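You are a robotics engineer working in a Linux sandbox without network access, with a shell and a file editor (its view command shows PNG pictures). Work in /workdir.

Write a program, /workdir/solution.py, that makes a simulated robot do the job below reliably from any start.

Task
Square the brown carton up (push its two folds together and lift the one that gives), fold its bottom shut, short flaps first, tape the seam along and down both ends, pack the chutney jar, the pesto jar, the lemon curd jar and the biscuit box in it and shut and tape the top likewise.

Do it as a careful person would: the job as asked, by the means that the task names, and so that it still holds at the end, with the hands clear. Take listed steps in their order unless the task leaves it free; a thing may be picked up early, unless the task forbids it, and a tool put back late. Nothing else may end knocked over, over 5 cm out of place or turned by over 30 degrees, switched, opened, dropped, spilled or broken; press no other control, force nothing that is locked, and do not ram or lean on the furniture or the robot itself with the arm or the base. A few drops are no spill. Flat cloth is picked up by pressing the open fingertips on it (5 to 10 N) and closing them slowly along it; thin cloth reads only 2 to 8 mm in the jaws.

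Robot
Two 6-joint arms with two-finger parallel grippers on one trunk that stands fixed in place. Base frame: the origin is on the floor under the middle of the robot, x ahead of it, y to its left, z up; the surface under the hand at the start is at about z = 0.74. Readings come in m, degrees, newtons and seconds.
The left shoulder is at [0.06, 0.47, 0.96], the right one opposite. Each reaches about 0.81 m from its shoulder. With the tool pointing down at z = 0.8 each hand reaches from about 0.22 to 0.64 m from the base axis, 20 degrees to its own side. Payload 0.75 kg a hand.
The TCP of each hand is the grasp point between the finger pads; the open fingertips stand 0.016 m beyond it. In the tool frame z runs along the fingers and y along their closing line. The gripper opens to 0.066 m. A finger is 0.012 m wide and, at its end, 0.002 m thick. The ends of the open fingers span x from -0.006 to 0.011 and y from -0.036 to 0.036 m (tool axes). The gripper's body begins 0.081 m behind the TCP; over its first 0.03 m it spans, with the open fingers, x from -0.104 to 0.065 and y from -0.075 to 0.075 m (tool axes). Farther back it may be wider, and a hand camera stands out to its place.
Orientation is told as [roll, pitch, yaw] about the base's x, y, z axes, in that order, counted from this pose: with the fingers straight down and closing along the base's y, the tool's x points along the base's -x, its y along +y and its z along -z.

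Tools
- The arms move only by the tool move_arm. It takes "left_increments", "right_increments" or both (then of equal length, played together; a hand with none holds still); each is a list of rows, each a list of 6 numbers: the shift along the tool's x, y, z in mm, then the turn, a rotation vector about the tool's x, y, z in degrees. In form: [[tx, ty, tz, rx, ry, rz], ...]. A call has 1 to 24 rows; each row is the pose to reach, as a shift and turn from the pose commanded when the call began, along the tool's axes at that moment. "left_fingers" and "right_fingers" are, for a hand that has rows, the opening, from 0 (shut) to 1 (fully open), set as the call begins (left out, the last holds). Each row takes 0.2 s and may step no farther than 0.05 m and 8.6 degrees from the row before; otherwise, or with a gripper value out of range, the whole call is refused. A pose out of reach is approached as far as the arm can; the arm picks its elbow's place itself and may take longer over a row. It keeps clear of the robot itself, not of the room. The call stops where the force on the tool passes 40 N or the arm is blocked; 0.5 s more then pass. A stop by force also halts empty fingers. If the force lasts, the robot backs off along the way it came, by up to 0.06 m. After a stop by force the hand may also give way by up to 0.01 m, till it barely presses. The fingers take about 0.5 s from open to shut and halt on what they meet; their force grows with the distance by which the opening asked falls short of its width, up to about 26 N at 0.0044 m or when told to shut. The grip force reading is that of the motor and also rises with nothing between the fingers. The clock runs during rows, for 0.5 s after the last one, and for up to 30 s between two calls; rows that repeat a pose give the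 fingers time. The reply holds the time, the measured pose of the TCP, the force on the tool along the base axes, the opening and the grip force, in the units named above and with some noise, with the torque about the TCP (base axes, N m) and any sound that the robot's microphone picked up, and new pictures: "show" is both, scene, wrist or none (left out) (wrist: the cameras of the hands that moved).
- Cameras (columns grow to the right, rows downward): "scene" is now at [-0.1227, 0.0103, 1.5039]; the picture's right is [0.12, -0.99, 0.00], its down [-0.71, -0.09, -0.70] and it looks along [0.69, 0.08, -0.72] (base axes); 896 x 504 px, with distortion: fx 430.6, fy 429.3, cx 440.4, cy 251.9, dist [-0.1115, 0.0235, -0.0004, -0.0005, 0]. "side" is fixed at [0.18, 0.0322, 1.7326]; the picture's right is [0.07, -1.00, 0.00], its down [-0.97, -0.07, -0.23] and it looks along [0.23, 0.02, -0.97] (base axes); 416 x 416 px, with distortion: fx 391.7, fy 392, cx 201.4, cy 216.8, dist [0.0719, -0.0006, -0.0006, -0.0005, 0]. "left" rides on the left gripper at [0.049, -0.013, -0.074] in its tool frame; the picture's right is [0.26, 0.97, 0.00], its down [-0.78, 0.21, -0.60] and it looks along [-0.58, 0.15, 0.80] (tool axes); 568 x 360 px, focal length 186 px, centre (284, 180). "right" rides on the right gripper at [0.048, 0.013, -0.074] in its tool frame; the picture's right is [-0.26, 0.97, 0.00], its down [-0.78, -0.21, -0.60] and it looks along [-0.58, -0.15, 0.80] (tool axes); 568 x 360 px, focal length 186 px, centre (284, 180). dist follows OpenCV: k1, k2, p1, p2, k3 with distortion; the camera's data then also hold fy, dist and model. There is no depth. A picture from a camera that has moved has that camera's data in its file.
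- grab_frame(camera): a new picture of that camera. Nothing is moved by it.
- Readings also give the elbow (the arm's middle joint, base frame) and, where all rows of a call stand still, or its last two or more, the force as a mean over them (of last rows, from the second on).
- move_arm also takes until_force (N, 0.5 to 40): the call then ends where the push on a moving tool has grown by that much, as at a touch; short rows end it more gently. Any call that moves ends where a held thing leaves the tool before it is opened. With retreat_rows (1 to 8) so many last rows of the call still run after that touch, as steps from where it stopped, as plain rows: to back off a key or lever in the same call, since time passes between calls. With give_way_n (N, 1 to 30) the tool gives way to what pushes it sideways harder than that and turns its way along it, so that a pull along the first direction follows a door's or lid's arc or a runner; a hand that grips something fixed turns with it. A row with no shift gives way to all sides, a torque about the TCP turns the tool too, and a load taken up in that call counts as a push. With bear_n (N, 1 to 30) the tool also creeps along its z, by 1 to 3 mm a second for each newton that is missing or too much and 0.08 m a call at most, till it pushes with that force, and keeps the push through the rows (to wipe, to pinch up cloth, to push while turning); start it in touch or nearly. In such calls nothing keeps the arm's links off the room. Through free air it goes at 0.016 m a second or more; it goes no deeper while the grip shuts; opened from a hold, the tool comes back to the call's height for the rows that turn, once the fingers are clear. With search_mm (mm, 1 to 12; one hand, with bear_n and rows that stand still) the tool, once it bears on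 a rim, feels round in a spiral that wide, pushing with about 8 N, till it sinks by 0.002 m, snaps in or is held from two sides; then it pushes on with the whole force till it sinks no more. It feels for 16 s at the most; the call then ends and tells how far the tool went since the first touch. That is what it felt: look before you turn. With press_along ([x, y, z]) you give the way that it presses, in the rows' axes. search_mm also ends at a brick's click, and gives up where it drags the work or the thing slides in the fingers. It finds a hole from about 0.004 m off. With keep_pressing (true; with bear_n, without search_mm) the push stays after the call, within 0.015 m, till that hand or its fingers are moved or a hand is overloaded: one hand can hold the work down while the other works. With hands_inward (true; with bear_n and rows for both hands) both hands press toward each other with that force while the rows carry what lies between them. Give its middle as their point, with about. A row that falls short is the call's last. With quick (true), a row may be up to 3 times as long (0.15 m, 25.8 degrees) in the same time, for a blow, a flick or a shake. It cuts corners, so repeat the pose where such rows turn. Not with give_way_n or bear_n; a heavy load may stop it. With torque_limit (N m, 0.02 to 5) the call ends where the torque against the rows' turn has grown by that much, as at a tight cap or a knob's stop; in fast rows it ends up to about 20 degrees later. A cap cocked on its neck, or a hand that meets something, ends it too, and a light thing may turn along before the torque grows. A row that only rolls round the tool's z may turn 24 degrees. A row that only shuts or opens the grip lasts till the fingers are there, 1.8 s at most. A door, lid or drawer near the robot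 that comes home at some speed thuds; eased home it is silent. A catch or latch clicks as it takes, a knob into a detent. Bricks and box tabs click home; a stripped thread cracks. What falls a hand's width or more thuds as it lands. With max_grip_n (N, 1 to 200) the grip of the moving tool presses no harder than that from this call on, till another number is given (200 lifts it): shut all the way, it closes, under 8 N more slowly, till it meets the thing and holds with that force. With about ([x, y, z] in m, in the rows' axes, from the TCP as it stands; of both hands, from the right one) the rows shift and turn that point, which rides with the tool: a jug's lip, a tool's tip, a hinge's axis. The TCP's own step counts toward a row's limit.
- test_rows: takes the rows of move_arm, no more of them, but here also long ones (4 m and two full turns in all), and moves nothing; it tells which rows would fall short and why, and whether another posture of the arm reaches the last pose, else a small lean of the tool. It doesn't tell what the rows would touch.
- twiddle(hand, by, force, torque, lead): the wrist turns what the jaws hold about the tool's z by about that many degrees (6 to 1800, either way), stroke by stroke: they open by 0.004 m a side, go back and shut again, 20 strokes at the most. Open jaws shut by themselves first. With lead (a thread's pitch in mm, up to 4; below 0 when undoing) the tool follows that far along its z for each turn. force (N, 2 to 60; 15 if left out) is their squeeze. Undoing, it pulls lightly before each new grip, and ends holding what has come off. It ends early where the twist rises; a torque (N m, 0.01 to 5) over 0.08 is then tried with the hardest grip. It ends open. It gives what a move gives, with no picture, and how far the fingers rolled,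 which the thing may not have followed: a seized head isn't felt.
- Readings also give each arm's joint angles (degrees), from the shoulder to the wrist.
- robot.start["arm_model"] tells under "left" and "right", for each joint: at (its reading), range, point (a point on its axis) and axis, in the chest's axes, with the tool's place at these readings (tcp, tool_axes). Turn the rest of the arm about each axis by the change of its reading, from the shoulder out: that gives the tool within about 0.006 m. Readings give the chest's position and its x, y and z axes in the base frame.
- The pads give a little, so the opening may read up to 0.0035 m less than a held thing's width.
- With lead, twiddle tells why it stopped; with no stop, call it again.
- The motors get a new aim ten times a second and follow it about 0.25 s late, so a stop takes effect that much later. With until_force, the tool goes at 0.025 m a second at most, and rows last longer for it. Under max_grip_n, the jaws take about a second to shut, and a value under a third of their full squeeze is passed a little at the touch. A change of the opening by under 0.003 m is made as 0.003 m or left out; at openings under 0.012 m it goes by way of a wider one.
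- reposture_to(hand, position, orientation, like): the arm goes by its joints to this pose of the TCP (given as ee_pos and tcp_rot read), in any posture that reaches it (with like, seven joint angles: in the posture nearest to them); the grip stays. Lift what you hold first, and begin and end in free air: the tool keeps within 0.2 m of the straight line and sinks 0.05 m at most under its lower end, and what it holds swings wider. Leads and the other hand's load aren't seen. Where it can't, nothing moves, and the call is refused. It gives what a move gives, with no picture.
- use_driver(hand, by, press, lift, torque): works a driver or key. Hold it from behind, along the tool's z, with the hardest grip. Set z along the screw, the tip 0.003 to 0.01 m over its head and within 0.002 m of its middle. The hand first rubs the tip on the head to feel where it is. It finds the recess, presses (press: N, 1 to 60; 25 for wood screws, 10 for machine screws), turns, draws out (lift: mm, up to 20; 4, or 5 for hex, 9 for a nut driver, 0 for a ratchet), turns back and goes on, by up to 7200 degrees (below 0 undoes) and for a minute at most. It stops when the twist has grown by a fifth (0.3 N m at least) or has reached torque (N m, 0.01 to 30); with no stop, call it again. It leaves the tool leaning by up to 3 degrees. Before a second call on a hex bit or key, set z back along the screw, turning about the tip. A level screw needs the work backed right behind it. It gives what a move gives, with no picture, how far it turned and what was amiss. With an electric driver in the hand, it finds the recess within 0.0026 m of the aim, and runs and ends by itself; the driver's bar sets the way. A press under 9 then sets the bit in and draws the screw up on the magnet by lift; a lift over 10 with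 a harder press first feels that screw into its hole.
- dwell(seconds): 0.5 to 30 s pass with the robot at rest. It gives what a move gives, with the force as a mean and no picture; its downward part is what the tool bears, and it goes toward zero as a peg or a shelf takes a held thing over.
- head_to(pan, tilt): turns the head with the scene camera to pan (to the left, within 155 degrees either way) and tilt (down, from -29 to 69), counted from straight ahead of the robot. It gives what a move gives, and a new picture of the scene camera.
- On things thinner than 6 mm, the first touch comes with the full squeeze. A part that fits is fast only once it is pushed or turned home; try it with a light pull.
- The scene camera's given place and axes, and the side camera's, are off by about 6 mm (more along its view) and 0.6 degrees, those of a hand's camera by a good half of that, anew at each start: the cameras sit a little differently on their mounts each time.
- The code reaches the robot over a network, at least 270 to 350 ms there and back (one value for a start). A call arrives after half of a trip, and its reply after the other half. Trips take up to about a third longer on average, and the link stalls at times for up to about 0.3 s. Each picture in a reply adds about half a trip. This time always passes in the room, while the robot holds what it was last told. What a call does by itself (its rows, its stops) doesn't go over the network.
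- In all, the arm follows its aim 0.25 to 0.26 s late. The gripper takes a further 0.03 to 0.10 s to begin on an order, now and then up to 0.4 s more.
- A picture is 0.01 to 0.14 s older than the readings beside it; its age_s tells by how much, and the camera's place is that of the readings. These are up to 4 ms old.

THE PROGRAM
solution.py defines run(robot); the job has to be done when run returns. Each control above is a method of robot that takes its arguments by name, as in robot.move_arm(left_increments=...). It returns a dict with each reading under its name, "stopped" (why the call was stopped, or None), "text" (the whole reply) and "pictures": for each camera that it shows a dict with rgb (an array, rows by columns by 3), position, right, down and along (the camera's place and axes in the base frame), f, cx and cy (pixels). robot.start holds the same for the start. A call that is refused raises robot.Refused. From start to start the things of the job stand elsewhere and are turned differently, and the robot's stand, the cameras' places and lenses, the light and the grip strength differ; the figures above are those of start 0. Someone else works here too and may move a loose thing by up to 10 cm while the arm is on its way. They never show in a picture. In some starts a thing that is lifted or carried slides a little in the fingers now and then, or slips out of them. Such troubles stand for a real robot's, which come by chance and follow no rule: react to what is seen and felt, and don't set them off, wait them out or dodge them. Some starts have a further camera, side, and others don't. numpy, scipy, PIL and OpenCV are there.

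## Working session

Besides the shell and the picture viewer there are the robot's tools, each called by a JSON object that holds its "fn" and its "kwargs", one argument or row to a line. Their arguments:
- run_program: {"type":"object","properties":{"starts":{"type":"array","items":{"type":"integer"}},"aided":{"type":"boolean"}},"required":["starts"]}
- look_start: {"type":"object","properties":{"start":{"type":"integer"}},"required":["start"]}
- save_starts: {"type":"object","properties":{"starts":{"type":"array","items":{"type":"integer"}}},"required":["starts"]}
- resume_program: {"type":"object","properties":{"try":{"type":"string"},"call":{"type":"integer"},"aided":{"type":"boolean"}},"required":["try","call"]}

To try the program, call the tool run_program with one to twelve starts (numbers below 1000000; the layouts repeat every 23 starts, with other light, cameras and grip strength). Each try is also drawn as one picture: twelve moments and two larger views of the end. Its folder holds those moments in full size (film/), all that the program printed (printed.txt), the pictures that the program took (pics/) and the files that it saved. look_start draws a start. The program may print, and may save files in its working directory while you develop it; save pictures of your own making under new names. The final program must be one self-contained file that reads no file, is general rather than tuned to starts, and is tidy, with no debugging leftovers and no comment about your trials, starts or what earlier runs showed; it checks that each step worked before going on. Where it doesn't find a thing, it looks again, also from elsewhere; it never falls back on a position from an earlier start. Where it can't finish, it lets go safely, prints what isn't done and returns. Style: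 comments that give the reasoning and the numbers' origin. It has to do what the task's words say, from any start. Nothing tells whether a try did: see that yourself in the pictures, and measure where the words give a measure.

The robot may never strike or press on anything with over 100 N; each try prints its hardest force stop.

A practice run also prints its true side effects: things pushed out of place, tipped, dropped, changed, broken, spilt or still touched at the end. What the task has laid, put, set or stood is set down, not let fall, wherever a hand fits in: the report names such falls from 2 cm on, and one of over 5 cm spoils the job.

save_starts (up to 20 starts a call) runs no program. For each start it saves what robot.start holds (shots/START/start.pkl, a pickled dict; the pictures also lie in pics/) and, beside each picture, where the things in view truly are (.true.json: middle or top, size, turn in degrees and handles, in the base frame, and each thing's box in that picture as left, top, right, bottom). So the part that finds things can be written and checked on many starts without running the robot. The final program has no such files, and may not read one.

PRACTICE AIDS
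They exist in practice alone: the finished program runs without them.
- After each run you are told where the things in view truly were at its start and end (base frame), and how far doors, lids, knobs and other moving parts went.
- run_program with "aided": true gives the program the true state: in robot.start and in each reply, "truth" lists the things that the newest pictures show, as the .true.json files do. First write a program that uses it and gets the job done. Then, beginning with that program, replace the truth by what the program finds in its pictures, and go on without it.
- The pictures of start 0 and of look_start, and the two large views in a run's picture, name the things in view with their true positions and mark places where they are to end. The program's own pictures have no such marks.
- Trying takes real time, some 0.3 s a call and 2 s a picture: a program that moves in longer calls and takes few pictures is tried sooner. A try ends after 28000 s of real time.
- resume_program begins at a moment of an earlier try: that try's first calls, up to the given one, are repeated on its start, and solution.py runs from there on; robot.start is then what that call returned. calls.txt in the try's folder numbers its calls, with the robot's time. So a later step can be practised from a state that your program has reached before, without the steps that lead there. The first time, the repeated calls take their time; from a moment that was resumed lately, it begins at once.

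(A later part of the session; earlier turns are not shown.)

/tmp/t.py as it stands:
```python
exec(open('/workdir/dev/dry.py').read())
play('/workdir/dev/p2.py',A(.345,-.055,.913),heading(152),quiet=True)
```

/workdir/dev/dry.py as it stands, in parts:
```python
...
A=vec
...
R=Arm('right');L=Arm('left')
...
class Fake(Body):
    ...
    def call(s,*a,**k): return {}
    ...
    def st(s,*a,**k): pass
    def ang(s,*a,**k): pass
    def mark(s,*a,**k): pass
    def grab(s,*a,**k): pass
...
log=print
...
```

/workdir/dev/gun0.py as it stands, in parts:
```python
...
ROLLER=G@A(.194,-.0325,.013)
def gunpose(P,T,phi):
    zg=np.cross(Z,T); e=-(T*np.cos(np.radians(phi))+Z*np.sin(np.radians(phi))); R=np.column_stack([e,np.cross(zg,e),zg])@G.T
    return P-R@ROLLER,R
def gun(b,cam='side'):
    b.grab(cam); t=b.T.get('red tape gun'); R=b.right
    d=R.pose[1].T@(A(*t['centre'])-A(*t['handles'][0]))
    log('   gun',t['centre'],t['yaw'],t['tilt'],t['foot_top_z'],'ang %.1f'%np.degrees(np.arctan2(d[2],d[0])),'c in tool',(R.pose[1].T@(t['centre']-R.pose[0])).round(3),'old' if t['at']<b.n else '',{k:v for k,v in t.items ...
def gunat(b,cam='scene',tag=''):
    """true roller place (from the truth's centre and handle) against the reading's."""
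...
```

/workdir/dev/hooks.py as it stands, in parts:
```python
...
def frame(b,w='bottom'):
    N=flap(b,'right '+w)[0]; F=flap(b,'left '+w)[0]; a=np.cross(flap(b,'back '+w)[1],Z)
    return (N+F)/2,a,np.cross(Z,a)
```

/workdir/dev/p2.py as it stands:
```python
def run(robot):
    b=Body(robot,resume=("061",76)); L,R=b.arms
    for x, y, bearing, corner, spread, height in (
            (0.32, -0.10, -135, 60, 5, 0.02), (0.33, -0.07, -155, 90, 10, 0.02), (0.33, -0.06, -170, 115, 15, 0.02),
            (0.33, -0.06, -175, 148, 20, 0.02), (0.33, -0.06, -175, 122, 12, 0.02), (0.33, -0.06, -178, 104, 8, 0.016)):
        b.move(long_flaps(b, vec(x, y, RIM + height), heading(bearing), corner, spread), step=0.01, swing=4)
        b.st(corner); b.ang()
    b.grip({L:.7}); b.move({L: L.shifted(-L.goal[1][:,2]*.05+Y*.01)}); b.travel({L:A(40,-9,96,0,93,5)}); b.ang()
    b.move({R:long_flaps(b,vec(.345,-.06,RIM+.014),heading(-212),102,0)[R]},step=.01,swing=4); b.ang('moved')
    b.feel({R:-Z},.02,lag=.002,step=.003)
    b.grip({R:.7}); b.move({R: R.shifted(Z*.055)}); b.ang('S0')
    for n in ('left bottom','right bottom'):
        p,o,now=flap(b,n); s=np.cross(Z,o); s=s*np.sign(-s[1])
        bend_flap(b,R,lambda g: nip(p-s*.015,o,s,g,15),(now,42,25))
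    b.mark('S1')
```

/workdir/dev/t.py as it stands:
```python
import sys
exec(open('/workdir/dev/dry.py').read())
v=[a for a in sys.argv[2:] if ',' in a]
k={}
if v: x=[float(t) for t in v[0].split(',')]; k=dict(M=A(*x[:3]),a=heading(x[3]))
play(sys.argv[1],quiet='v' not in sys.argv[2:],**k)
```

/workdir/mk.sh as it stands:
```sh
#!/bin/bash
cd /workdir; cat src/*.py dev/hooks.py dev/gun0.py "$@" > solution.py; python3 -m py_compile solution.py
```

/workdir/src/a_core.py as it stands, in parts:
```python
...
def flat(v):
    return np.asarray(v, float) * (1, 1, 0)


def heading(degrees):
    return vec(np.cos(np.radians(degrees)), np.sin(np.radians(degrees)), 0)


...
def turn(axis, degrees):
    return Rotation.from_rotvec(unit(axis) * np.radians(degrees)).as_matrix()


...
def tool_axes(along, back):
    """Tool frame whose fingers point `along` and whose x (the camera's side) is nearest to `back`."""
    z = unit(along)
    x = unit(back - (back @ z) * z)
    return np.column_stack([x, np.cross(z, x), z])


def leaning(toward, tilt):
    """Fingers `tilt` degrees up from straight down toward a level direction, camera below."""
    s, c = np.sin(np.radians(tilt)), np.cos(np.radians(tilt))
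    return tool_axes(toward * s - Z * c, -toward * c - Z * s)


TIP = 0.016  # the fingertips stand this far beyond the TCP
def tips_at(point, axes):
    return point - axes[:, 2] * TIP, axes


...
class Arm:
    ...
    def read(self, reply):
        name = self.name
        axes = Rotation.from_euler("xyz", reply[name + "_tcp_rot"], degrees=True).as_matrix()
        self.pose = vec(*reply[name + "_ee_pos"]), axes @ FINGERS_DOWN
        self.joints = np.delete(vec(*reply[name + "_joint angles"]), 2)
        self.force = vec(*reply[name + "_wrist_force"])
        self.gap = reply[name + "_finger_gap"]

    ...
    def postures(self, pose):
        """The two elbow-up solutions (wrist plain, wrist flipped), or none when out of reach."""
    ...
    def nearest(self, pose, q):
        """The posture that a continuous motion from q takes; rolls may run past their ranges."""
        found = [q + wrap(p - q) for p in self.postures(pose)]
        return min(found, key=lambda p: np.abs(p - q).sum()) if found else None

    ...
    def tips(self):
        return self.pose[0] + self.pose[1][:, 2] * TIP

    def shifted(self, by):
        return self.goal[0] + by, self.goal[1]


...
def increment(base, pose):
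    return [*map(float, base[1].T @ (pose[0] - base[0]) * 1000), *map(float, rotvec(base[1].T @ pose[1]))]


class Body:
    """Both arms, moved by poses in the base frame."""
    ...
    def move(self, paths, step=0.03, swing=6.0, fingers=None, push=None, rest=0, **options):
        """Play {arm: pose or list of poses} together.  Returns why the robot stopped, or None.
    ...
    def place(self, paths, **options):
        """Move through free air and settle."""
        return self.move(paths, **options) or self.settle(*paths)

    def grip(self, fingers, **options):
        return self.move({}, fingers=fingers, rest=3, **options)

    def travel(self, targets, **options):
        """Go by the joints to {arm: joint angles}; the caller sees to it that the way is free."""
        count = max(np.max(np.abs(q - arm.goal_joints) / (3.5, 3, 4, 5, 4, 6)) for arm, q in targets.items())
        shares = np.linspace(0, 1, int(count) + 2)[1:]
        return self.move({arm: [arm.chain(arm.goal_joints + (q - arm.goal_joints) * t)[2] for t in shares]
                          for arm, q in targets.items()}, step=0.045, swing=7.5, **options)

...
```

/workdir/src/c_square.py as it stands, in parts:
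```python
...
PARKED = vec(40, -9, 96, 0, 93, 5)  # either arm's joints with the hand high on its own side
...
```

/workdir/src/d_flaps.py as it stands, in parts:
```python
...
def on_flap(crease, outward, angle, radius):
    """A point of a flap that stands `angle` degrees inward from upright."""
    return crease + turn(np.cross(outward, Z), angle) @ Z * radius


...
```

View /workdir/v/m.png

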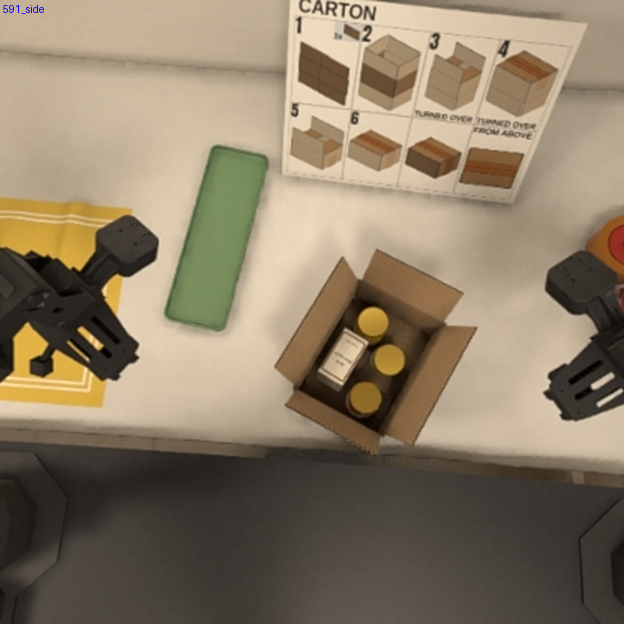

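```bash
cd /workdir
cat > dev/r6.py <<'E'
def slide(b,h,target,tries=5):
    for _ in range(tries):
        e=flat(target-h.tips)
        if np.linalg.norm(e)<.0015: break
        b.move({h:h.shifted(e*.9)},step=.008)
    b.move({h:h.shifted(-flat(h.lag)*.7)})
def run(robot):
    b=Body(robot,resume=("094",522)); L,R=b.arms
    M,a,s=frame(b,'top'); N=M+a*.1017; F=M-a*.1017
    down=turn(Z,-4)@tool_axes(-Z,s)
    def right(g,r): return tips_at(on_flap(F,-a,g,r)+Z*.002+a*.0345+s*.015,down)
    def left(g,r=.05): return tips_at(on_flap(N,a,g,r)+turn(np.cross(a,Z),g)@a*.005,leaning(-a,np.interp(g,(-25,30),(65,40))))
    b.travel({R:R.postures((right(-42,.066)[0]+Z*.05,down))[0]},fingers={R:1,L:0})
    b.travel({L:L.postures((left(-45,.07)[0]+Z*.06+a*.01,left(-45)[1]))[0]})
    b.place({L:left(-45,.07),R:right(-42,.066)},step=.015); b.st(); b.ang(); b.grab('left','right')
    for g,r in ((-15,.058),(5,.058),(25,.058),(45,.058),(60,.058),(75,.058),(88,.058)):
        b.move({L:left(min(max(g,g*1.2),96),np.interp(g,(-15,30),(.06,.05))),R:right(g,r)},step=.01,push={L:-turn(np.cross(a,Z),g)@a*3,R:turn(np.cross(-a,Z),g)@a*3}); b.st(g); b.ang()
    for k in range(5):
        hs=[h for h in b.arms if h.tips[2]>M[2]+.006]
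        if not hs or not robot: break
        b.move({h:h.shifted(-Z*.004) for h in hs}); b.st('down'); b.ang()
    b.grab('right'); b.mark('S2')
    M,a,s=frame(b,'top')
    slide(b,R,M+s*.018); b.st('slid'); b.ang(); b.grab('right')
    b.move({L:[L.shifted(Z*.03+a*.02),L.shifted(Z*.11+a*.08)]},push={L:0*Z}); b.st('straddle'); b.ang(); b.grab('right')
    M,a,s=frame(b,'top'); Lc=M-s*.0767+Z*.004; Rc=M+s*.0767+Z*.004
    def left(g,r=.063,l=78): return tips_at(on_flap(Lc,-s,g,r)+turn(np.cross(-s,Z),g)@-s*.004,tool_axes(s*np.sin(np.radians(l))-Z*np.cos(np.radians(l)),a))
    b.move({R:R.shifted(-Z*.003)},push={R:-Z*5})
    b.move({L:L.shifted(Y*.12+Z*.04)})
    b.travel({L:PARKED})
    b.travel({L:L.postures((left(-50)[0]+Z*.05-s*.03,left(0)[1]))[0]})
    b.place({L:left(-48,.07)}); b.ang(); b.grab('left')
    for g in (-20,-5,5,15,25,35,44,52):
        b.move({L:left(g)},step=.01,push={L:turn(np.cross(-s,Z),g)@s*3}); b.st(g); b.ang()
    if robot and b.T['brown carton front top flap']['now']<35: return
    b.move({R:R.shifted(Z*.1+s*.02)},push={R:0*Z}); b.ang('off')
    for g in (62,75,90,97):
        b.move({L:left(g,l=max(50,130-g))},step=.01,push={L:turn(np.cross(-s,Z),g)@s*4}); b.st(g); b.ang()
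    M,a,s=frame(b,'top'); Lc=M-s*.0767+Z*.004; Rc=M+s*.0767+Z*.004
    b.move({L:L.shifted(-Z*.002)},push={L:-Z*6}); b.mark('Lflat')
    def right(g,l,r=.06,off=-.03):
        ax=turn(s,-12)@turn(a,-l)@tool_axes(-Z,a)
        return tips_at(on_flap(Rc+a*off,s,g,r)+turn(np.cross(s,Z),g)@s*.004,ax)
    b.move({R:R.shifted(s*.09+Z*.02)},fingers={R:0})
    b.travel({R:R.postures((right(-45,55,.07)[0]+Z*.05,right(0,55)[1]))[0]})
    b.place({R:right(-45,55,.07)},step=.015); b.grab('right')
    for g,f,l in ((-15,3,50),(3,4,40),(20,4,30),(45,4,30),(60,4,30),(75,4,30),(90,4,30),(94,6,30)):
        b.move({R:right(g,l)},step=.01,push={R:turn(np.cross(s,Z),g)@-s*f}); b.st(g); b.ang()
    M,a,s=frame(b,'top'); Lc=M-s*.0767+Z*.004
    b.move({L:[L.shifted(Z*.03-s*.005),L.shifted(Z*.07-s*.04)]},push={L:0*Z},step=.012); b.ang('off')
    ax=turn(a,12)@leaning(-a,35)
    def left(g,r=.047,ax=ax):
        y=ax[:,1]*np.sign(ax[:,1]@s)
        return tips_at(on_flap(Lc+a*.062,-s,g,r)+turn(np.cross(-s,Z),g)@-s*.005+y*.034,ax)
    b.move({L:L.shifted(Z*.03+a*.04)},fingers={L:1})
    b.travel({L:L.postures((left(25,.055)[0]+Z*.03,ax))[0]})
    b.place({L:left(28,.055)},step=.015); b.ang(); b.grab('left')
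    for g,r in ((50,.052),(70,.048),(88,.044)):
        b.move({L:left(g,r)},step=.01,push={L:-Z*3}); b.st(g); b.ang()
    b.move({L:left(96,.042,leaning(-a,35))},step=.01,push={L:-Z*9}); b.st(g); b.ang()
    b.move({R:R.shifted(Z*.1+s*.05)},push={R:0*Z}); b.ang('held')
E
W=top UP=.006 python3 dev/t.py dev/r6.py 2>&1 | cut -c1-170 | head -60
```

```text
l    77    28    93   -48    41    83 [ 0.286 -0.032  0.873] room 42 q5 41 step 1 rad 0.44 low 0.873 hh 0.008 <<<<
r    52    30    78     0    72    -7 [ 0.36  -0.086  0.883] room 40 q5 72 step 1 rad 0.49 low 0.883 hh 0.008 <<<<
l    76    31    92   -49    40    83 [ 0.293 -0.036  0.86 ] room 39 q5 40 step 1 rad 0.45 low 0.860 hh 0.001 <<<<
r    53    30    79     0    70    -6 [ 0.351 -0.082  0.871] room 40 q5 70 step 1 rad 0.49 low 0.871 hh 0.001 <<<<
l    76    33    92   -51    39    85 [ 0.297 -0.038  0.845] room 37 q5 39 step 1 rad 0.46 low 0.845 hh 0.001 <<<<
r    54    31    81     0    68    -5 [ 0.346 -0.079  0.857] room 39 q5 68 step 1 rad 0.48 low 0.857 hh 0.001 <<<<
l    76    33    92   -52    38    86 [ 0.297 -0.038  0.84 ] room 37 q5 38 step 0 rad 0.46 low 0.840 hh 0.001 <<<<
r    54    32    82     0    66    -5 [ 0.344 -0.079  0.844] room 38 q5 66 step 1 rad 0.48 low 0.844 hh 0.001 <<<<
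r    55    31    83     0    65    -4 [ 0.336 -0.077  0.844] room 38 q5 65 step 1 rad 0.48 low 0.844 hh 0.002 <<<<
l    84    15    98   -44    52    81 [ 0.226 -0.002  0.95 ] room 39 q5 39 step 3 rad 0.41 low 0.855 hh 0.005 <<<<
l    36    46    80    86    75   -35 [ 0.367 -0.013  0.903] room 24 q5 75 step 1 rad 0.50 low 0.850 hh 0.009 <<<<
l    37    47    80    86    75   -35 [ 0.363 -0.022  0.898] room 23 q5 75 step 1 rad 0.50 low 0.846 hh 0.007 <<<<
```

```bash
cd /workdir && ./mk.sh dev/r6.py
```

```text
(no output)
```

{"fn": "resume_program", "kwargs": {
  "try": "094_start0",
  "call": 522,
  "aided": true
}}

```text
start 0: the program ran to its end; ended at 900 s after 104 calls; force stops 0; side effects: carton back top is still touched; carton front top is still touched; picture: runs/095_start0/film.png
truly, at the start (base frame, m): brown carton middle [0.358, 0.006, 0.742], turned -72.0 degrees; chutney jar middle [0.684, 0.192, 0.778], turned 73.0 degrees; brown carton inside top [0.316, -0.008, 0.818], turned -72.0 degrees; pesto jar middle [0.605, 0.204, 0.778], turned 82.0 degrees; lemon curd jar middle [0.526, 0.217, 0.778], turned 91.0 degrees; biscuit box middle [0.447, 0.229, 0.774], turned 81.0 degrees; brown carton back bottom flap middle [0.319, -0.164, 0.751], turned to 0.0 degrees (shut 90.0, open 0.0); brown carton back wall middle [0.404, -0.137, 0.751], turned to 178.0 degrees (shut 90.0, open 0.0); brown carton front bottom flap middle [0.274, -0.021, 0.742], turned to 0.0 degrees (shut 90.0, open 0.0); brown carton left bottom flap middle [0.27, 0.004, 0.748], turned to 0.0 degrees (shut 90.0, open 0.0); brown carton left wall middle [0.351, 0.03, 0.748], turned to 2.0 degrees (shut 90.0, open 0.0); brown carton back top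 flap middle [0.488, -0.11, 0.751], turned to 0.0 degrees (shut 90.0, open 0.0); brown carton front top flap middle [0.443, 0.033, 0.742], turned to 0.0 degrees (shut 90.0, open 0.0); brown carton left top flap middle [0.432, 0.055, 0.748], turned to 0.0 degrees (shut 90.0, open 0.0); pantry tray middle [0.558, 0.212, 0.746], turned 81.0 degrees
truly, at the end (base frame, m): brown carton middle [0.375, 0.01, 0.792], turned -26.0 degrees; chutney jar middle [0.281, -0.059, 0.782], turned -23.0 degrees; brown carton inside top [0.341, -0.059, 0.748], turned -26.0 degrees; pesto jar middle [0.348, -0.095, 0.781], turned -12.0 degrees; lemon curd jar middle [0.403, -0.064, 0.782], turned 52.0 degrees; biscuit box middle [0.343, -0.02, 0.776], turned 63.0 degrees; brown carton left top flap middle [0.287, -0.03, 0.839], turned to 90.0 degrees (shut 90.0, open 0.0); brown carton left wall middle [0.252, -0.015, 0.792], turned to 87.7 degrees (shut 90.0, open 0.0); brown carton front top flap middle [0.358, -0.024, 0.845], turned to 86.7 degrees (shut 90.0, open 0.0); brown carton back top flap middle [0.329, -0.096, 0.843], turned to 90.3 degrees (shut 90.0, open 0.0); brown carton left bottom flap middle [0.287, -0.03, 0.745], turned to 89.7 degrees (shut 90.0, open 0.0); brown carton back wall middle [0.312, -0.13, 0.792], turned to 92.3 degrees (shut 90.0, open 0.0); brown carton right top flap middle [0.4, -0.09, 0.839], turned to 90.0 degrees (shut 90.0, open 0.0); brown carton front bottom flap middle [0.358, -0.024, 0.742], turned to 90.0 degrees (shut 90.0, open 0.0); brown carton back bottom flap middle [0.329, -0.096, 0.742], turned to 90.0 degrees (shut 90.0, open 0.0); brown carton right bottom flap middle [0.4, -0.089, 0.745], turned to 89.7 degrees (shut 90.0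, open 0.0)
truly, parts that move: brown carton back bottom flap turns from 90 (shut) to 0 (open) degrees: 0 at the start, 0 to 90 on the way, 90 at the end; brown carton back wall turns from 90 (shut) to 0 (open) degrees: 178 at the start, 92.3 to 178 on the way, 92.3 at the end; brown carton front bottom flap turns from 90 (shut) to 0 (open) degrees: 0 at the start, 0 to 90 on the way, 90 at the end; brown carton left bottom flap turns from 90 (shut) to 0 (open) degrees: 0 at the start, 0 to 89.7 on the way, 89.7 at the end; brown carton left wall turns from 90 (shut) to 0 (open) degrees: 2 at the start, 2 to 87.7 on the way, 87.7 at the end; brown carton back top flap turns from 90 (shut) to 0 (open) degrees: 0 at the start, -25.5 to 90.3 on the way, 90.3 at the end; brown carton front top flap turns from 90 (shut) to 0 (open) degrees: 0 at the start, -25.9 to 90.3 on the way, 86.7 at the end; brown carton left top flap turns from 90 (shut) to 0 (open) degrees: 0 at the start, -25.1 to 99.8 on the way, 90 at the end
```

```bash
cd /workdir && ./L | sed 's/ baB=90//;s/ frB=89//;s/ leB=90//;s/ riB=90//'
```

```text
/workdir/runs/095_start0/ 07:00
 #526 l tip[0.206 0.01  0.884] lag[-1. -1.  2.] F[ 1. -1.  1.] g0.0000 r tip[ 0.434 -0.124  0.89 ] lag[ 1. -1.  1.] F[9. 9. 0.] g0.0655
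 #527 baT=-25 frT=-26 leT=-25 lw=88 riT=-24 | c [0.375, 0.009, 0.794] -27.0 91 
-15 #530 l tip[ 0.236 -0.007  0.899] lag[-2.  2. -2.] F[-0.  1. -5.] g0.0000 r tip[ 0.406 -0.11   0.898] lag[ 4. -1.  0.] F[11.  7. -0.] g0.0659
 #531 baT=-25 frT=-26 leT=-10 lw=88 | c [0.375, 0.01, 0.793] -27.0 90 
5 #532 l tip[ 0.254 -0.016  0.896] lag[-1.  0. -1.] F[-1.  0. -5.] g0.0000 r tip[ 0.39  -0.101  0.898] lag[ 2. -1.  1.] F[ 9.  6. -2.] g0.0659
 #533 baT=-25 frT=-26 leT=8 lw=88 riT=15 | c [0.375, 0.01, 0.793] -27.0 90 
25 #534 l tip[ 0.27  -0.025  0.887] lag[ 2.  1. -1.] F[-5.  9.  3.] g0.0000 r tip[ 0.377 -0.098  0.894] lag[-3.  4.  1.] F[10.  6. -1.] g0.0659
 #535 baT=-25 frT=-26 leT=29 lw=88 riT=27 | c [0.375, 0.009, 0.794] -27.0 90 
45 #536 l tip[ 0.285 -0.032  0.874] lag[ 1.  0. -1.] F[-5. 10.  5.] g0.0000 r tip[ 0.365 -0.093  0.885] lag[-6.  6. -2.] F[9. 4. 2.] g0.0659
 #537 baT=-25 frB=90 frT=-26 leT=52 lw=88 riT=42 | c [0.375, 0.009, 0.794] -27.0 91 
60 #538 l tip[ 0.292 -0.036  0.86 ] lag[ 1. -0.  1.] F[-4. 10.  6.] g0.0000 r tip[ 0.354 -0.087  0.869] lag[-3.  5.  2.] F[ 2. -2.  6.] g0.0659
 #539 baT=-25 frB=90 frT=-26 leT=74 lw=88 riT=62 | c [0.375, 0.009, 0.794] -27.0 90 
75 #540 l tip[ 0.296 -0.038  0.845] lag[1. 0. 0.] F[-4.  9.  6.] g0.0000 r tip[ 0.349 -0.084  0.855] lag[-2.  5.  2.] F[ 2. -1.  6.] g0.0657
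 #541 baT=-25 frB=90 frT=-26 leT=95 lw=88 riT=77 | c [0.375, 0.01, 0.793] -27.0 90 
88 #542 l tip[ 0.299 -0.038  0.84 ] lag[-2.  0. -0.] F[-1.  6.  5.] g0.0000 r tip[ 0.348 -0.082  0.842] lag[-3.  4.  2.] F[ 2. -1.  5.] g0.0657
 #543 baT=-25 frT=-26 leT=100 lw=88 riT=89 | c [0.375, 0.01, 0.793] -27.0 90 
== MARK S2 544
slid #547 l tip[ 0.299 -0.038  0.84 ] lag[-2.  1. -0.] F[-0.  4.  5.] g0.0000 r tip[ 0.335 -0.075  0.84 ] lag[-1.  1.  4.] F[6. 8. 1.] g0.0655
 #548 baT=-25 frB=90 frT=-26 leT=100 lw=88 riT=90 | c [0.375, 0.009, 0.794] -27.0 90 
straddle #550 l tip[ 0.226 -0.002  0.95 ] lag[-0.  1.  0.] F[ 2. -8. -1.] g0.0000 r tip[ 0.335 -0.075  0.842] lag[-1.  2.  2.] F[6. 6. 1.] g0.0655
 #551 baT=-25 frB=90 frT=-26 leT=90 lw=88 riT=89 | c [0.375, 0.01, 0.793] -27.0 90 
 #559 baT=-25 frB=90 frT=-26 leT=93 lw=88 riT=91 | c [0.375, 0.01, 0.793] -27.0 90 
-20 #561 l tip[0.384 0.027 0.9  ] lag[5. 3. 2.] F[ 6. -2. -6.] g0.0000 r tip[ 0.335 -0.075  0.839] lag[-1.  1.  2.] F[1. 2. 4.] g0.0655
 #562 baT=-25 frB=90 frT=-19 leT=93 lw=88 riT=91 | c [0.375, 0.01, 0.793] -27.0 90 
-5 #563 l tip[0.378 0.014 0.905] lag[3. 2. 1.] F[ 1.  3. -4.] g0.0000 r tip[ 0.335 -0.075  0.839] lag[-1.  2.  2.] F[2. 1. 5.] g0.0655
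 #564 baT=-25 frB=90 frT=-6 leT=93 lw=88 riT=91 | c [0.375, 0.009, 0.793] -27.0 90 
5 #565 l tip[0.376 0.005 0.908] lag[ 0.  1. -1.] F[-4.  5. -2.] g0.0000 r tip[ 0.335 -0.075  0.839] lag[-1.  2.  2.] F[1. 1. 5.] g0.0655
 #566 baT=-25 frB=90 leT=93 lw=88 riT=91 | c [0.375, 0.009, 0.793] -27.0 90 
15 #567 l tip[ 0.371 -0.006  0.907] lag[ 1.  3. -1.] F[-6.  7.  5.] g0.0000 r tip[ 0.335 -0.075  0.839] lag[-1.  2.  2.] F[1. 2. 5.] g0.0655
 #568 baT=-25 frB=90 frT=12 leT=93 lw=88 riT=91 | c [0.375, 0.009, 0.793] -27.0 90 
25 #569 l tip[ 0.367 -0.013  0.904] lag[-0.  1. -1.] F[-6.  8.  6.] g0.0000 r tip[ 0.335 -0.075  0.839] lag[-1.  2.  2.] F[2. 2. 5.] g0.0655
 #570 baT=-25 frB=90 frT=20 leT=93 lw=88 riT=92 | c [0.375, 0.009, 0.793] -27.0 90 
35 #571 l tip[ 0.363 -0.023  0.899] lag[-0.  1. -1.] F[-6.  8.  6.] g0.0000 r tip[ 0.335 -0.075  0.839] lag[-1.  2.  3.] F[2. 2. 5.] g0.0655
 #572 baT=-25 frB=90 frT=30 leT=93 lw=88 riT=92 | c [0.375, 0.009, 0.793] -27.0 90 
44 #573 l tip[ 0.36  -0.028  0.895] lag[-1. -0. -2.] F[-6.  7.  7.] g0.0000 r tip[ 0.335 -0.075  0.839] lag[-1.  2.  2.] F[1. 2. 4.] g0.0655
 #574 baT=-25 frB=90 frT=37 leT=94 lw=88 riT=92 | c [0.375, 0.009, 0.793] -27.0 90 
52 #575 l tip[ 0.357 -0.035  0.888] lag[-1.  1. -2.] F[-6.  8.  6.] g0.0000 r tip[ 0.335 -0.075  0.839] lag[-1.  2.  2.] F[1. 2. 4.] g0.0655
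 #576 baT=-25 frB=90 frT=46 leT=94 lw=88 riT=92 | c [0.375, 0.009, 0.793] -27.0 90 
off #578 baT=-25 frB=90 frT=46 leT=88 lw=88 riT=84 | c [0.375, 0.009, 0.793] -27.0 90 
62 #579 l tip[ 0.354 -0.04   0.882] lag[-1.  0. -5.] F[-0.  2.  1.] g0.0000 r tip[ 0.327 -0.089  0.943] lag[-2. -2. -1.] F[ 1.  0. -4.] g0.0655
 #580 baT=-25 frB=90 frT=53 leT=89 lw=88 riT=86 | c [0.375, 0.009, 0.793] -27.0 90 
75 #581 l tip[ 0.352 -0.047  0.869] lag[-1.  2. -5.] F[1. 0. 1.] g0.0000 r tip[ 0.328 -0.089  0.943] lag[-2. -2. -2.] F[ 1.  1. -3.] g0.0655
 #582 baT=-25 frB=90 frT=68 leT=89 lw=88 riT=87 | c [0.375, 0.01, 0.792] -27.0 90 
90 #583 l tip[ 0.349 -0.049  0.847] lag[-0.  1.  1.] F[-6.  5.  5.] g0.0000 r tip[ 0.328 -0.089  0.944] lag[-3. -2. -3.] F[ 1.  2. -3.] g0.0655
 #584 baT=-25 frB=90 frT=88 leT=90 lw=88 riT=90 | c [0.375, 0.01, 0.792] -27.0 90 
97 #585 l tip[ 0.349 -0.051  0.844] lag[-0.  3. -4.] F[-2.  3. 11.] g0.0000 r tip[ 0.328 -0.089  0.945] lag[-3. -2. -3.] F[ 1.  2. -3.] g0.0655
 #586 baT=-25 frB=90 frT=90 leT=90 lw=88 riT=90 | c [0.375, 0.009, 0.793] -27.0 90 
== MARK Lflat 587
-15 #593 l tip[ 0.35  -0.051  0.843] lag[-0.  3. -5.] F[-3.  5. 15.] g0.0000 r tip[ 0.326 -0.157  0.904] lag[ 0. -2. -4.] F[-4. -5.  0.] g0.0000
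 #594 baT=-17 frB=90 frT=90 leT=90 lw=88 riT=90 | c [0.375, 0.009, 0.793] -27.0 90 
3 #595 l tip[ 0.35  -0.051  0.843] lag[-1.  2. -5.] F[-3.  6. 15.] g0.0000 r tip[ 0.333 -0.141  0.905] lag[ 2. -2. -2.] F[-6. -6. -0.] g0.0000
 #596 frB=90 frT=90 leT=90 lw=88 riT=90 | c [0.375, 0.01, 0.792] -27.0 90 
20 #597 l tip[ 0.35  -0.051  0.843] lag[-1.  2. -5.] F[-2.  4. 15.] g0.0000 r tip[ 0.341 -0.126  0.901] lag[ 2. -2. -1.] F[-6. -7.  1.] g0.0000
 #598 baT=20 frB=90 frT=90 leT=90 lw=88 riT=90 | c [0.375, 0.01, 0.792] -27.0 90 
45 #599 l tip[ 0.35  -0.051  0.843] lag[-1.  2. -5.] F[-2.  5. 15.] g0.0000 r tip[ 0.352 -0.107  0.887] lag[ 1. -0.  1.] F[-7. -7.  4.] g0.0000
 #600 baT=45 frB=90 frT=90 leT=90 lw=88 riT=90 | c [0.375, 0.01, 0.792] -27.0 90 
60 #601 l tip[ 0.35  -0.051  0.843] lag[-1.  2. -5.] F[-3.  5. 15.] g0.0000 r tip[ 0.357 -0.098  0.875] lag[1. 0. 2.] F[-6. -7.  4.] g0.0000
 #602 baT=60 frB=90 frT=90 leT=90 lw=88 riT=90 | c [0.375, 0.01, 0.792] -27.0 90 
75 #603 l tip[ 0.35  -0.051  0.843] lag[-1.  2. -5.] F[-3.  4. 15.] g0.0000 r tip[ 0.359 -0.093  0.86 ] lag[1. 1. 2.] F[-6. -8.  5.] g0.0000
 #604 baT=76 frB=90 frT=90 leT=90 lw=88 riT=90 | c [0.375, 0.01, 0.792] -27.0 90 
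90 #605 l tip[ 0.35  -0.051  0.843] lag[-1.  2. -5.] F[-2.  4. 15.] g0.0000 r tip[ 0.361 -0.089  0.846] lag[1. 0. 1.] F[-3. -4.  6.] g0.0000
 #606 baT=90 frB=90 frT=90 leT=90 lw=88 riT=90 | c [0.375, 0.01, 0.792] -27.0 90 
94 #607 l tip[ 0.35  -0.051  0.843] lag[-1.  2. -5.] F[-3.  4. 14.] g0.0000 r tip[ 0.362 -0.088  0.846] lag[ 0. -0. -3.] F[-3. -7. 17.] g0.0000
 #608 baT=90 frB=90 frT=90 leT=90 lw=88 riT=90 | c [0.375, 0.01, 0.792] -27.0 90 
off #610 baT=90 frB=90 frT=53 leT=90 lw=88 riT=90 | c [0.375, 0.011, 0.792] -26.0 90 
 #615 baT=90 frB=90 frT=53 leT=90 lw=88 riT=90 | c [0.375, 0.011, 0.792] -26.0 90 
50 #617 l tip[ 0.291 -0.025  0.884] lag[ 1. -1.  4.] F[-2.  6.  2.] g0.0659 r tip[ 0.362 -0.088  0.845] lag[ 0. -1. -3.] F[-2. -4. 15.] g0.0000
 #618 baT=90 frB=90 frT=53 leT=90 lw=88 riT=90 | c [0.375, 0.011, 0.792] -26.0 90 
70 #619 l tip[ 0.288 -0.032  0.871] lag[ 0. -1.  0.] F[-3.  7.  5.] g0.0659 r tip[ 0.362 -0.088  0.845] lag[ 0. -1. -3.] F[-2. -5. 15.] g0.0000
 #620 baT=90 frB=90 frT=70 leT=90 lw=88 riT=90 | c [0.375, 0.011, 0.792] -26.0 90 
88 #621 l tip[ 0.286 -0.034  0.856] lag[2. 1. 0.] F[-0.  0.  6.] g0.0655 r tip[ 0.362 -0.088  0.845] lag[ 0. -1. -3.] F[-3. -3. 14.] g0.0000
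 #622 baT=90 frT=90 leT=90 lw=88 riT=90 | c [0.375, 0.011, 0.792] -26.0 90 
88 #623 l tip[ 0.285 -0.036  0.851] lag[ 3.  4. -8.] F[-6. 17. 20.] g0.0653 r tip[ 0.363 -0.088  0.845] lag[-0. -1. -2.] F[-3. -5. 14.] g0.0000
 #624 baT=90 frT=87 leT=90 lw=88 riT=90 | c [0.375, 0.011, 0.792] -26.0 90 
held #626 baT=90 frB=90 frT=87 leT=90 lw=88 riT=90 | c [0.375, 0.01, 0.792] -26.0 90 
```

```bash
cd /workdir
cat > dev/r7.py <<'E'
def run(robot):
    b=Body(robot,resume=("095",626)); L,R=b.arms
    M,a,s=frame(b,'top'); t=b.T['red tape gun']; c=A(*t['centre']); e=heading(-12); n=np.cross(Z,e); log(t)
    g=c-e*.048-n*.018
    def hand(t): return tool_axes(e*np.sin(np.radians(t))-Z*np.cos(np.radians(t)),e)
    b.move({R:R.shifted(Z*.1+s*.05)},fingers={R:1})
    b.travel({R:R.postures((g+Z*.12,hand(8)))[0]})
    b.place({R:(g+Z*.05,hand(8))}); b.grab('right')
    b.place({R:(g-Z*.003,hand(8))},step=.012); b.grip({R:0}); b.st('grip')
    b.move({R:[(g+Z*.06+e*.01,hand(8)),(g+Z*.12+e*.04,hand(8)),(g+Z*.22+e*.04,hand(8))]},step=.012); R.nose=ROLLER; gunat(b); b.grab('right')
    top=M+Z*.006; O=top
    def at(x,z,phi,rho=0,y=0):
        P=O+a*x+Z*z+s*y; p,Rm=gunpose(P,a,phi); T=turn(a,rho); return P+T@(p-P),T@Rm
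    b.travel({R:R.nearest(at(-.19,.07,110,y=.05),R.goal_joints)})
    b.place({R:at(-.1435,-.045,110)}); d=gunat(b,tag='before'); b.grab('right','left'); O=top-d
    b.place({R:at(-.128,-.05,110)}); gunat(b,tag='near')
    b.move({R:at(-.104,-.05,110)},step=.005,push={R:a*5},rest=2); gunat(b,tag='pressed'); b.ang(cam=None)
    b.move({R:at(-.104,.02,110)},step=.005); gunat(b,tag='up')
    b.move({R:at(-.095,.02,100)},step=.005,push={R:a*0})
    b.move({R:at(-.095,.008,100)},step=.005,push={R:-Z*4}); gunat(b,tag='down')
    b.move({R:at(-.005,.008,100)},step=.005); gunat(b,tag='half'); b.grab('right','left')
    b.move({L:[L.shifted(Z*.03+a*.01),L.shifted(Z*.05+a*.05-s*.08)]},push={L:0*Z},step=.012); b.ang('left off')
    ax=leaning(s,50); p=top-a*.04-s*.058
    b.move({L:L.shifted(-s*.08)},fingers={L:1})
    b.travel({L:L.postures((tips_at(p+Z*.04-s*.05,ax)))[0]})
    b.place({L:tips_at(p+Z*.02,ax)}); b.grab('left'); b.move({L:tips_at(p,ax)},step=.006,push={L:-Z*8}); b.st(); b.ang('left on')
    b.move({R:[at(.03,.008,85),at(.06,.008,65),at(.09,.008,45,y=.005)]},step=.005,swing=3); gunat(b,tag='top'); b.grab('right','left')
    b.move({R:at(.118,.010,30,y=.008)},step=.005,push={R:-Z*1}); b.mark('edge')
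    if robot:
      for phi,rho in ((9,10),(10,15),(10,20),(14,15)):
        P=[at(.122,-.004,phi,rho,.012),at(.09,-.06,phi,rho,.012)]
        r=b.call('test_rows',right_increments=[increment(R.sent,p) for p in P])
    b.move({R:at(.122,-.004,10,15,.012)},step=.005,swing=3,push={R:-Z*0}); gunat(b,tag='below')
    b.move({R:at(.096,-.008,10,15,.012)},step=.005,push={R:-a*5}); gunat(b,tag='wall'); b.ang(cam=None)
    b.move({R:at(.096,-.055,10,15,.012)},step=.005); gunat(b,tag='down'); b.ang(cam=None)
    b.move({R:at(.100,-.055,52,0,.012)},step=.005,swing=3); gunat(b,tag='cut'); b.ang(cam=None)
    b.move({R:[at(.13,-.04,50),at(.13,.05,60)]},push={R:a*0},step=.01); gunat(b,tag='off')
    b.move({R:R.shifted(s*.2+Z*.05)}); b.ang('away')
    b.move({L:[L.shifted(Z*.03),L.shifted(Z*.1-s*.08)]},push={L:0*Z},step=.012); b.ang('left off')
    b.travel({L:PARKED}); b.travel({R:R.postures((g+Z*.22+e*.04,hand(8)))[0]}); gunat(b,tag='above')
    R.nose=Z*TIP
    b.move({R:[(g+Z*.12+e*.04,hand(8)),(g+Z*.06+e*.01,hand(8)),(g,hand(8))]},step=.01); b.st('down'); gun(b,'scene')
    b.grip({R:1}); b.move({R:R.shifted(Z*.12)}); gun(b,'scene'); b.travel({R:PARKED}); b.grab('side'); b.ang('gun back')
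E
W=top UP=.006 python3 dev/t.py dev/r7.py v 2>&1 | cut -c1-170 | head -60
```

```text
{'name': 'red tape gun', 'centre': [0.531, -0.49, 0.769], 'size': [0.307, 0.125, 0.058], 'yaw': -12.0, 'tilt': 0, 'foot_top_z': [0.74, 0.798], 'handles': [[0.436, -0.488,
r    36   -10   108    26    62    58 [ 0.318 -0.178  1.043] room 64 q5 48 step 5 rad 0.30 low 0.950 hh 0.068 
r    -3    15   105    -2    52  -170 [ 0.482 -0.498  0.873] room 5 q5 52 step 6 rad 0.30 low 0.873 hh 0.118 <<<<
r    -3    22   109    -2    41  -170 [ 0.482 -0.498  0.803] room 5 q5 41 step 4 rad 0.39 low 0.803 hh 0.385 <<<<
r    -3    29   110    -2    33  -169 [ 0.482 -0.498  0.75 ] room 5 q5 33 step 2 rad 0.39 low 0.750 hh 0.392 <<<<
r    -4    15    84    -1    73  -172 [ 0.522 -0.506  0.973] room 3 q5 34 step 2 rad 0.40 low 0.761 hh 0.393 <<<<
r    12    37    42    44    85   -42 [ 0.586 -0.208  1.075] room 9 q5 74 step 6 rad 0.44 low 0.974 hh 0.267 
r    19    36    65    47    64   -53 [ 0.566 -0.142  0.96 ] room 34 q5 64 step 7 rad 0.52 low 0.948 hh 0.229 
r    23    31    76    49    58   -54 [ 0.531 -0.125  0.955] room 37 q5 58 step 1 rad 0.49 low 0.943 hh 0.190 
r    23    28    66    44    66   -45 [ 0.531 -0.125  1.025] room 40 q5 59 step 1 rad 0.49 low 0.948 hh 0.185 
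r    29    19    77    37    56   -44 [ 0.497 -0.108  1.039] room 43 q5 56 step 1 rad 0.45 low 1.015 hh 0.160 
r    29    19    79    38    55   -46 [ 0.497 -0.108  1.027] room 51 q5 55 step 1 rad 0.45 low 1.021 hh 0.160 
r    39    11    91    34    45   -38 [ 0.416 -0.069  1.027] room 51 q5 45 step 1 rad 0.41 low 1.021 hh 0.075 
l    73    12   112   -43    38    77 [0.279 0.062 0.894] room 39 q5 38 step 3 rad 0.37 low 0.854 hh 0.082 
l    63     4   124   -43    30    70 [0.314 0.134 0.894] room 54 q5 30 step 4 rad 0.32 low 0.894 hh 0.153 
l    34    45    66    54    70  -101 [0.427 0.019 0.885] room 25 q5 31 step 6 rad 0.32 low 0.842 hh 0.059 
l    40    48    63    55    66   -99 [ 0.405 -0.025  0.865] room 22 q5 66 step 3 rad 0.54 low 0.865 hh 0.036 
l    40    50    64    55    65  -101 [ 0.405 -0.025  0.845] room 20 q5 65 step 1 rad 0.54 low 0.845 hh 0.040 
r    97    19    92   -65    62    44 [0.176 0.043 1.005] room 51 q5 34 step 3 rad 0.37 low 0.979 hh 0.044 
r   106    33    82   -72    76    43 [0.117 0.068 0.974] room 37 q5 63 step 1 rad 0.44 low 0.943 hh 0.101 
r   108    52    66   -73    85    23 [0.09  0.095 0.896] room 18 q5 77 step 1 rad 0.49 low 0.855 hh 0.136 plat 0.027 
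r   106    49    73   -74    82    26 [0.113 0.083 0.892] room 19 q5 82 step 1 rad 0.52 low 0.851 hh 0.126 plat 0.023 
r   106    54    72   -75    81    31 [0.113 0.083 0.845] room 16 q5 81 step 1 rad 0.52 low 0.804 hh 0.125 plat -0.024 <<<<
r    94    19   101   -66    53    54 [0.181 0.033 0.954] room 17 q5 53 step 1 rad 0.41 low 0.809 hh 0.084 plat -0.018 box 0.002 <<<<
r    92    12    85   -48    60    32 [0.181 0.046 1.069] room 47 q5 55 step 2 rad 0.42 low 0.934 hh 0.089 box 0.019 
r   113   -19   110   -50    79    43 [ 0.093 -0.133  1.119] room 47 q5 61 step 5 rad 0.26 low 1.058 hh 0.121 
l    31    40    63    51    78   -97 [0.44  0.046 0.945] room 21 q5 65 step 1 rad 0.53 low 0.855 hh 0.263 
l    40    -9    96     0    93     5 [0.299 0.27  1.066] room 33 q5 78 step 6 rad 0.31 low 0.951 hh 0.322 
r    -4    15    84    -1    73  -172 [ 0.522 -0.506  0.973] room 3 q5 73 step 6 rad 0.27 low 0.973 hh 0.261 <<<<
r    -3    29   110    -2    33  -169 [ 0.482 -0.498  0.753] room 3 q5 33 step 2 rad 0.39 low 0.753 hh 0.635 <<<<
r    -3    15   105    -2    52  -170 [ 0.482 -0.498  0.873] room 5 q5 38 step 5 rad 0.39 low 0.783 hh 0.638 <<<<
r    40    -9    96     0    93     5 [ 0.299 -0.27   1.066] room 11 q5 54 step 6 rad 0.31 low 0.879 hh 0.380 
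```

```bash
cd /workdir && python3 - <<'E'
s=open('dev/r7.py').read()
i=s.index("    if robot:\n      for phi"); j=s.index("    b.move({R:at(.122,-.004,10,15")
s=s[:i]+'''    if robot:
      for phi,rho in ((10,15),(10,25),(13,20),(13,25),(15,20),(15,28)):
        P=[at(.08,z,phi,rho,.012) for z in (-.01,-.02,-.03,-.04,-.05,-.06,-.07)]
        r=b.robot.test_rows(right_increments=[increment(R.sent,p) for p in P]); b.n+=1; log(phi,rho,[l[:150] for l in r['text'].split('\\n')][:3])
    return
'''+s[j:]
open('dev/r7.py','w').write(s)
E
./mk.sh dev/r7.py
```

```text
(no output)
```

{"fn": "resume_program", "kwargs": {
  "try": "095_start0",
  "call": 626,
  "aided": true
}}

```text
start 0: the program ran to its end; ended at 995 s after 55 calls; force stops 0; side effects: carton front top is still touched; tape gun is still touched; picture: runs/096_start0/film.png
truly, at the start (base frame, m): brown carton middle [0.358, 0.006, 0.742], turned -72.0 degrees; chutney jar middle [0.684, 0.192, 0.778], turned 73.0 degrees; brown carton inside top [0.316, -0.008, 0.818], turned -72.0 degrees; pesto jar middle [0.605, 0.204, 0.778], turned 82.0 degrees; lemon curd jar middle [0.526, 0.217, 0.778], turned 91.0 degrees; biscuit box middle [0.447, 0.229, 0.774], turned 81.0 degrees; brown carton back bottom flap middle [0.319, -0.164, 0.751], turned to 0.0 degrees (shut 90.0, open 0.0); brown carton back wall middle [0.404, -0.137, 0.751], turned to 178.0 degrees (shut 90.0, open 0.0); brown carton front bottom flap middle [0.274, -0.021, 0.742], turned to 0.0 degrees (shut 90.0, open 0.0); brown carton left bottom flap middle [0.27, 0.004, 0.748], turned to 0.0 degrees (shut 90.0, open 0.0); brown carton left wall middle [0.351, 0.03, 0.748], turned to 2.0 degrees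 (shut 90.0, open 0.0); brown carton back top flap middle [0.488, -0.11, 0.751], turned to 0.0 degrees (shut 90.0, open 0.0); brown carton front top flap middle [0.443, 0.033, 0.742], turned to 0.0 degrees (shut 90.0, open 0.0); brown carton left top flap middle [0.432, 0.055, 0.748], turned to 0.0 degrees (shut 90.0, open 0.0); pantry tray middle [0.558, 0.212, 0.746], turned 81.0 degrees
truly, at the end (base frame, m): brown carton middle [0.375, 0.009, 0.792], turned -26.0 degrees; chutney jar middle [0.281, -0.06, 0.782], turned -23.0 degrees; brown carton inside top [0.342, -0.06, 0.748], turned -26.0 degrees; pesto jar middle [0.348, -0.096, 0.781], turned -13.0 degrees; lemon curd jar middle [0.404, -0.065, 0.782], turned 52.0 degrees; biscuit box middle [0.344, -0.021, 0.776], turned 63.0 degrees; brown carton front top flap middle [0.359, -0.025, 0.843], turned to 89.7 degrees (shut 90.0, open 0.0); brown carton right top flap middle [0.401, -0.09, 0.839], turned to 89.9 degrees (shut 90.0, open 0.0); red tape gun middle [0.129, 0.032, 0.972], turned -23.0 degrees; brown carton right wall middle [0.436, -0.106, 0.792], turned to 87.6 degrees (shut 90.0, open 0.0); brown carton back top flap middle [0.33, -0.097, 0.843], turned to 90.2 degrees (shut 90.0, open 0.0); brown carton left top flap middle [0.288, -0.031, 0.839], turned to 89.9 degrees (shut 90.0, open 0.0); brown carton front bottom flap middle [0.359, -0.025, 0.742], turned to 90.0 degrees (shut 90.0, open 0.0); brown carton right bottom flap middle [0.401, -0.09, 0.745], turned to 89.7 degrees (shut 90.0, open 0.0); brown carton back bottom flap middle [0.33, -0.097, 0.742], turned to 90.0 degrees (shut 90.0, open 0.0); brown carton back wall middle [0.313, -0.131, 0.792], turned to 92.4 degrees (shut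 90.0, open 0.0)
truly, parts that move: brown carton back bottom flap turns from 90 (shut) to 0 (open) degrees: 0 at the start, 0 to 90 on the way, 90 at the end; brown carton back wall turns from 90 (shut) to 0 (open) degrees: 178 at the start, 92.3 to 178 on the way, 92.4 at the end; brown carton front bottom flap turns from 90 (shut) to 0 (open) degrees: 0 at the start, 0 to 90 on the way, 90 at the end; brown carton left bottom flap turns from 90 (shut) to 0 (open) degrees: 0 at the start, 0 to 89.7 on the way, 89.7 at the end; brown carton left wall turns from 90 (shut) to 0 (open) degrees: 2 at the start, 2 to 87.7 on the way, 87.6 at the end; brown carton back top flap turns from 90 (shut) to 0 (open) degrees: 0 at the start, -25.3 to 90.3 on the way, 90.2 at the end; brown carton front top flap turns from 90 (shut) to 0 (open) degrees: 0 at the start, -25.7 to 90.3 on the way, 89.7 at the end; brown carton left top flap turns from 90 (shut) to 0 (open) degrees: 0 at the start, -25.1 to 99.8 on the way, 89.9 at the end
```

```bash
cd /workdir && W=330 ./L | sed 's/ baB=90//;s/ frB=89//;s/ leB=90//;s/ riB=90//'; tail -8 runs/096_start0/calls.txt | cut -c1-100
```

```text
/workdir/runs/096_start0/ 07:11
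{'name': 'red tape gun', 'centre': [0.531, -0.49, 0.769], 'size': [0.307, 0.125, 0.058], 'yaw': -12.0, 'tilt': 0, 'foot_top_z': [0.74, 0.798], 'handles': [[0.436, -0.488, 0.769]], 'at': 296}
grip #635 l tip[ 0.285 -0.037  0.852] lag[ 3.  5. -8.] F[-5. 11. 21.] g0.0653 r tip[ 0.481 -0.498  0.749] lag[ 1. -0.  1.] F[-5.  0.  3.] g0.0225
   gun  #637 roller [ 0.662 -0.569  0.861] minus read [-4.  1. -7.] lag [ 2. -1.  9.] F [ 2.  0. -9.] yaw -11.0 41  {} []
   gun before #642 roller [ 0.48  -0.115  0.786] minus read [  9.   9. -10.] lag [1. 1. 4.] F [-8. -2. -6.] yaw 147.0 92  {} []
   gun near #647 roller [ 0.457 -0.117  0.793] minus read [  8.  11. -10.] lag [1. 2. 3.] F [10.  3. -6.] yaw 148.0 92  {} []
  [648] heard: rip
   gun pressed #649 roller [ 0.446 -0.112  0.787] minus read [ 17.   6. -16.] lag [-1.  3.  3.] F [16.  1. -5.] yaw 145.0 92  {} []
 #649 baT=90 frB=90 frT=87 leT=90 lw=88 riT=90 | c [0.376, 0.009, 0.792] -26.0 90 
  [650] heard: snap, rip
   gun up #651 roller [ 0.419 -0.09   0.864] minus read [  8.  13. -13.] lag [ 17. -12.  -2.] F [ 3.  0. -8.] yaw 150.0 92  {} []
  [653] heard: rip
   gun down #654 roller [ 0.432 -0.101  0.858] minus read [10. 10. -7.] lag [-2.  0. -2.] F [8. 2. 8.] yaw 141.0 92  {} []
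  [655] heard: rip, rip, rip
   gun half #656 roller [ 0.349 -0.062  0.858] minus read [ 8. 11. -5.] lag [-2.  2. -1.] F [8. 4. 6.] yaw 140.0 92  {} []
left off #660 baT=90 frB=90 frT=90 leT=90 lw=88 riT=90 | c [0.375, 0.009, 0.792] -26.0 90 
 #667 l tip[ 0.407 -0.025  0.85 ] lag[-2. -1. -5.] F[ 1. -1. 16.] g0.0659 r tip[ 0.408 -0.081  1.037] lag[-1.  3. -0.] F[4. 2. 3.] g0.0216
left on #668 baT=90 frB=90 frT=90 leT=90 riT=90 | c [0.375, 0.009, 0.792] -26.0 90 
  [669] heard: rip, rip, rip
  [670] heard: rip, rip, rip
   gun top #672 roller [ 0.24  -0.013  0.848] minus read [-2. 23.  1.] lag [10.  1. 17.] F [ 1. -8. -5.] yaw -23.0 90  {} []
== MARK edge 675
10 15 ["right hand would fall short: row 4, 5, 6, 7 (row 4: the arm would meet the robot's body; short by 0.012 m and 0.0 degrees; no clear posture reaches th"]
10 25 ["right hand would fall short: row 4, 5, 6, 7 (row 4: the arm would meet the robot's body; short by 0.009 m and 0.0 degrees; no clear posture reaches th"]
13 20 ["right hand would fall short: row 5, 6, 7 (row 5: the arm would meet the robot's body; short by 0.007 m and 0.0 degrees; no clear posture reaches the l"]
13 25 ["right hand would fall short: row 5, 6, 7 (row 5: the arm would meet the robot's body; short by 0.006 m and 0.0 degrees; no clear posture reaches the l"]
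15 20 ["right hand would fall short: row 6, 7 (row 6: the arm would meet the robot's body; short by 0.009 m and 0.0 degrees; no clear posture reaches the last"]
15 28 ["right hand would fall short: row 6, 7 (row 6: the arm would meet the robot's body; short by 0.008 m and 0.0 degrees; no clear posture reaches the last"]
674 988.7 s grab_frame
675 992.7 s move_arm
676 993.1 s test_rows
677 993.5 s test_rows
678 993.9 s test_rows
679 994.4 s test_rows
680 994.7 s test_rows
681 995.0 s test_rows
```

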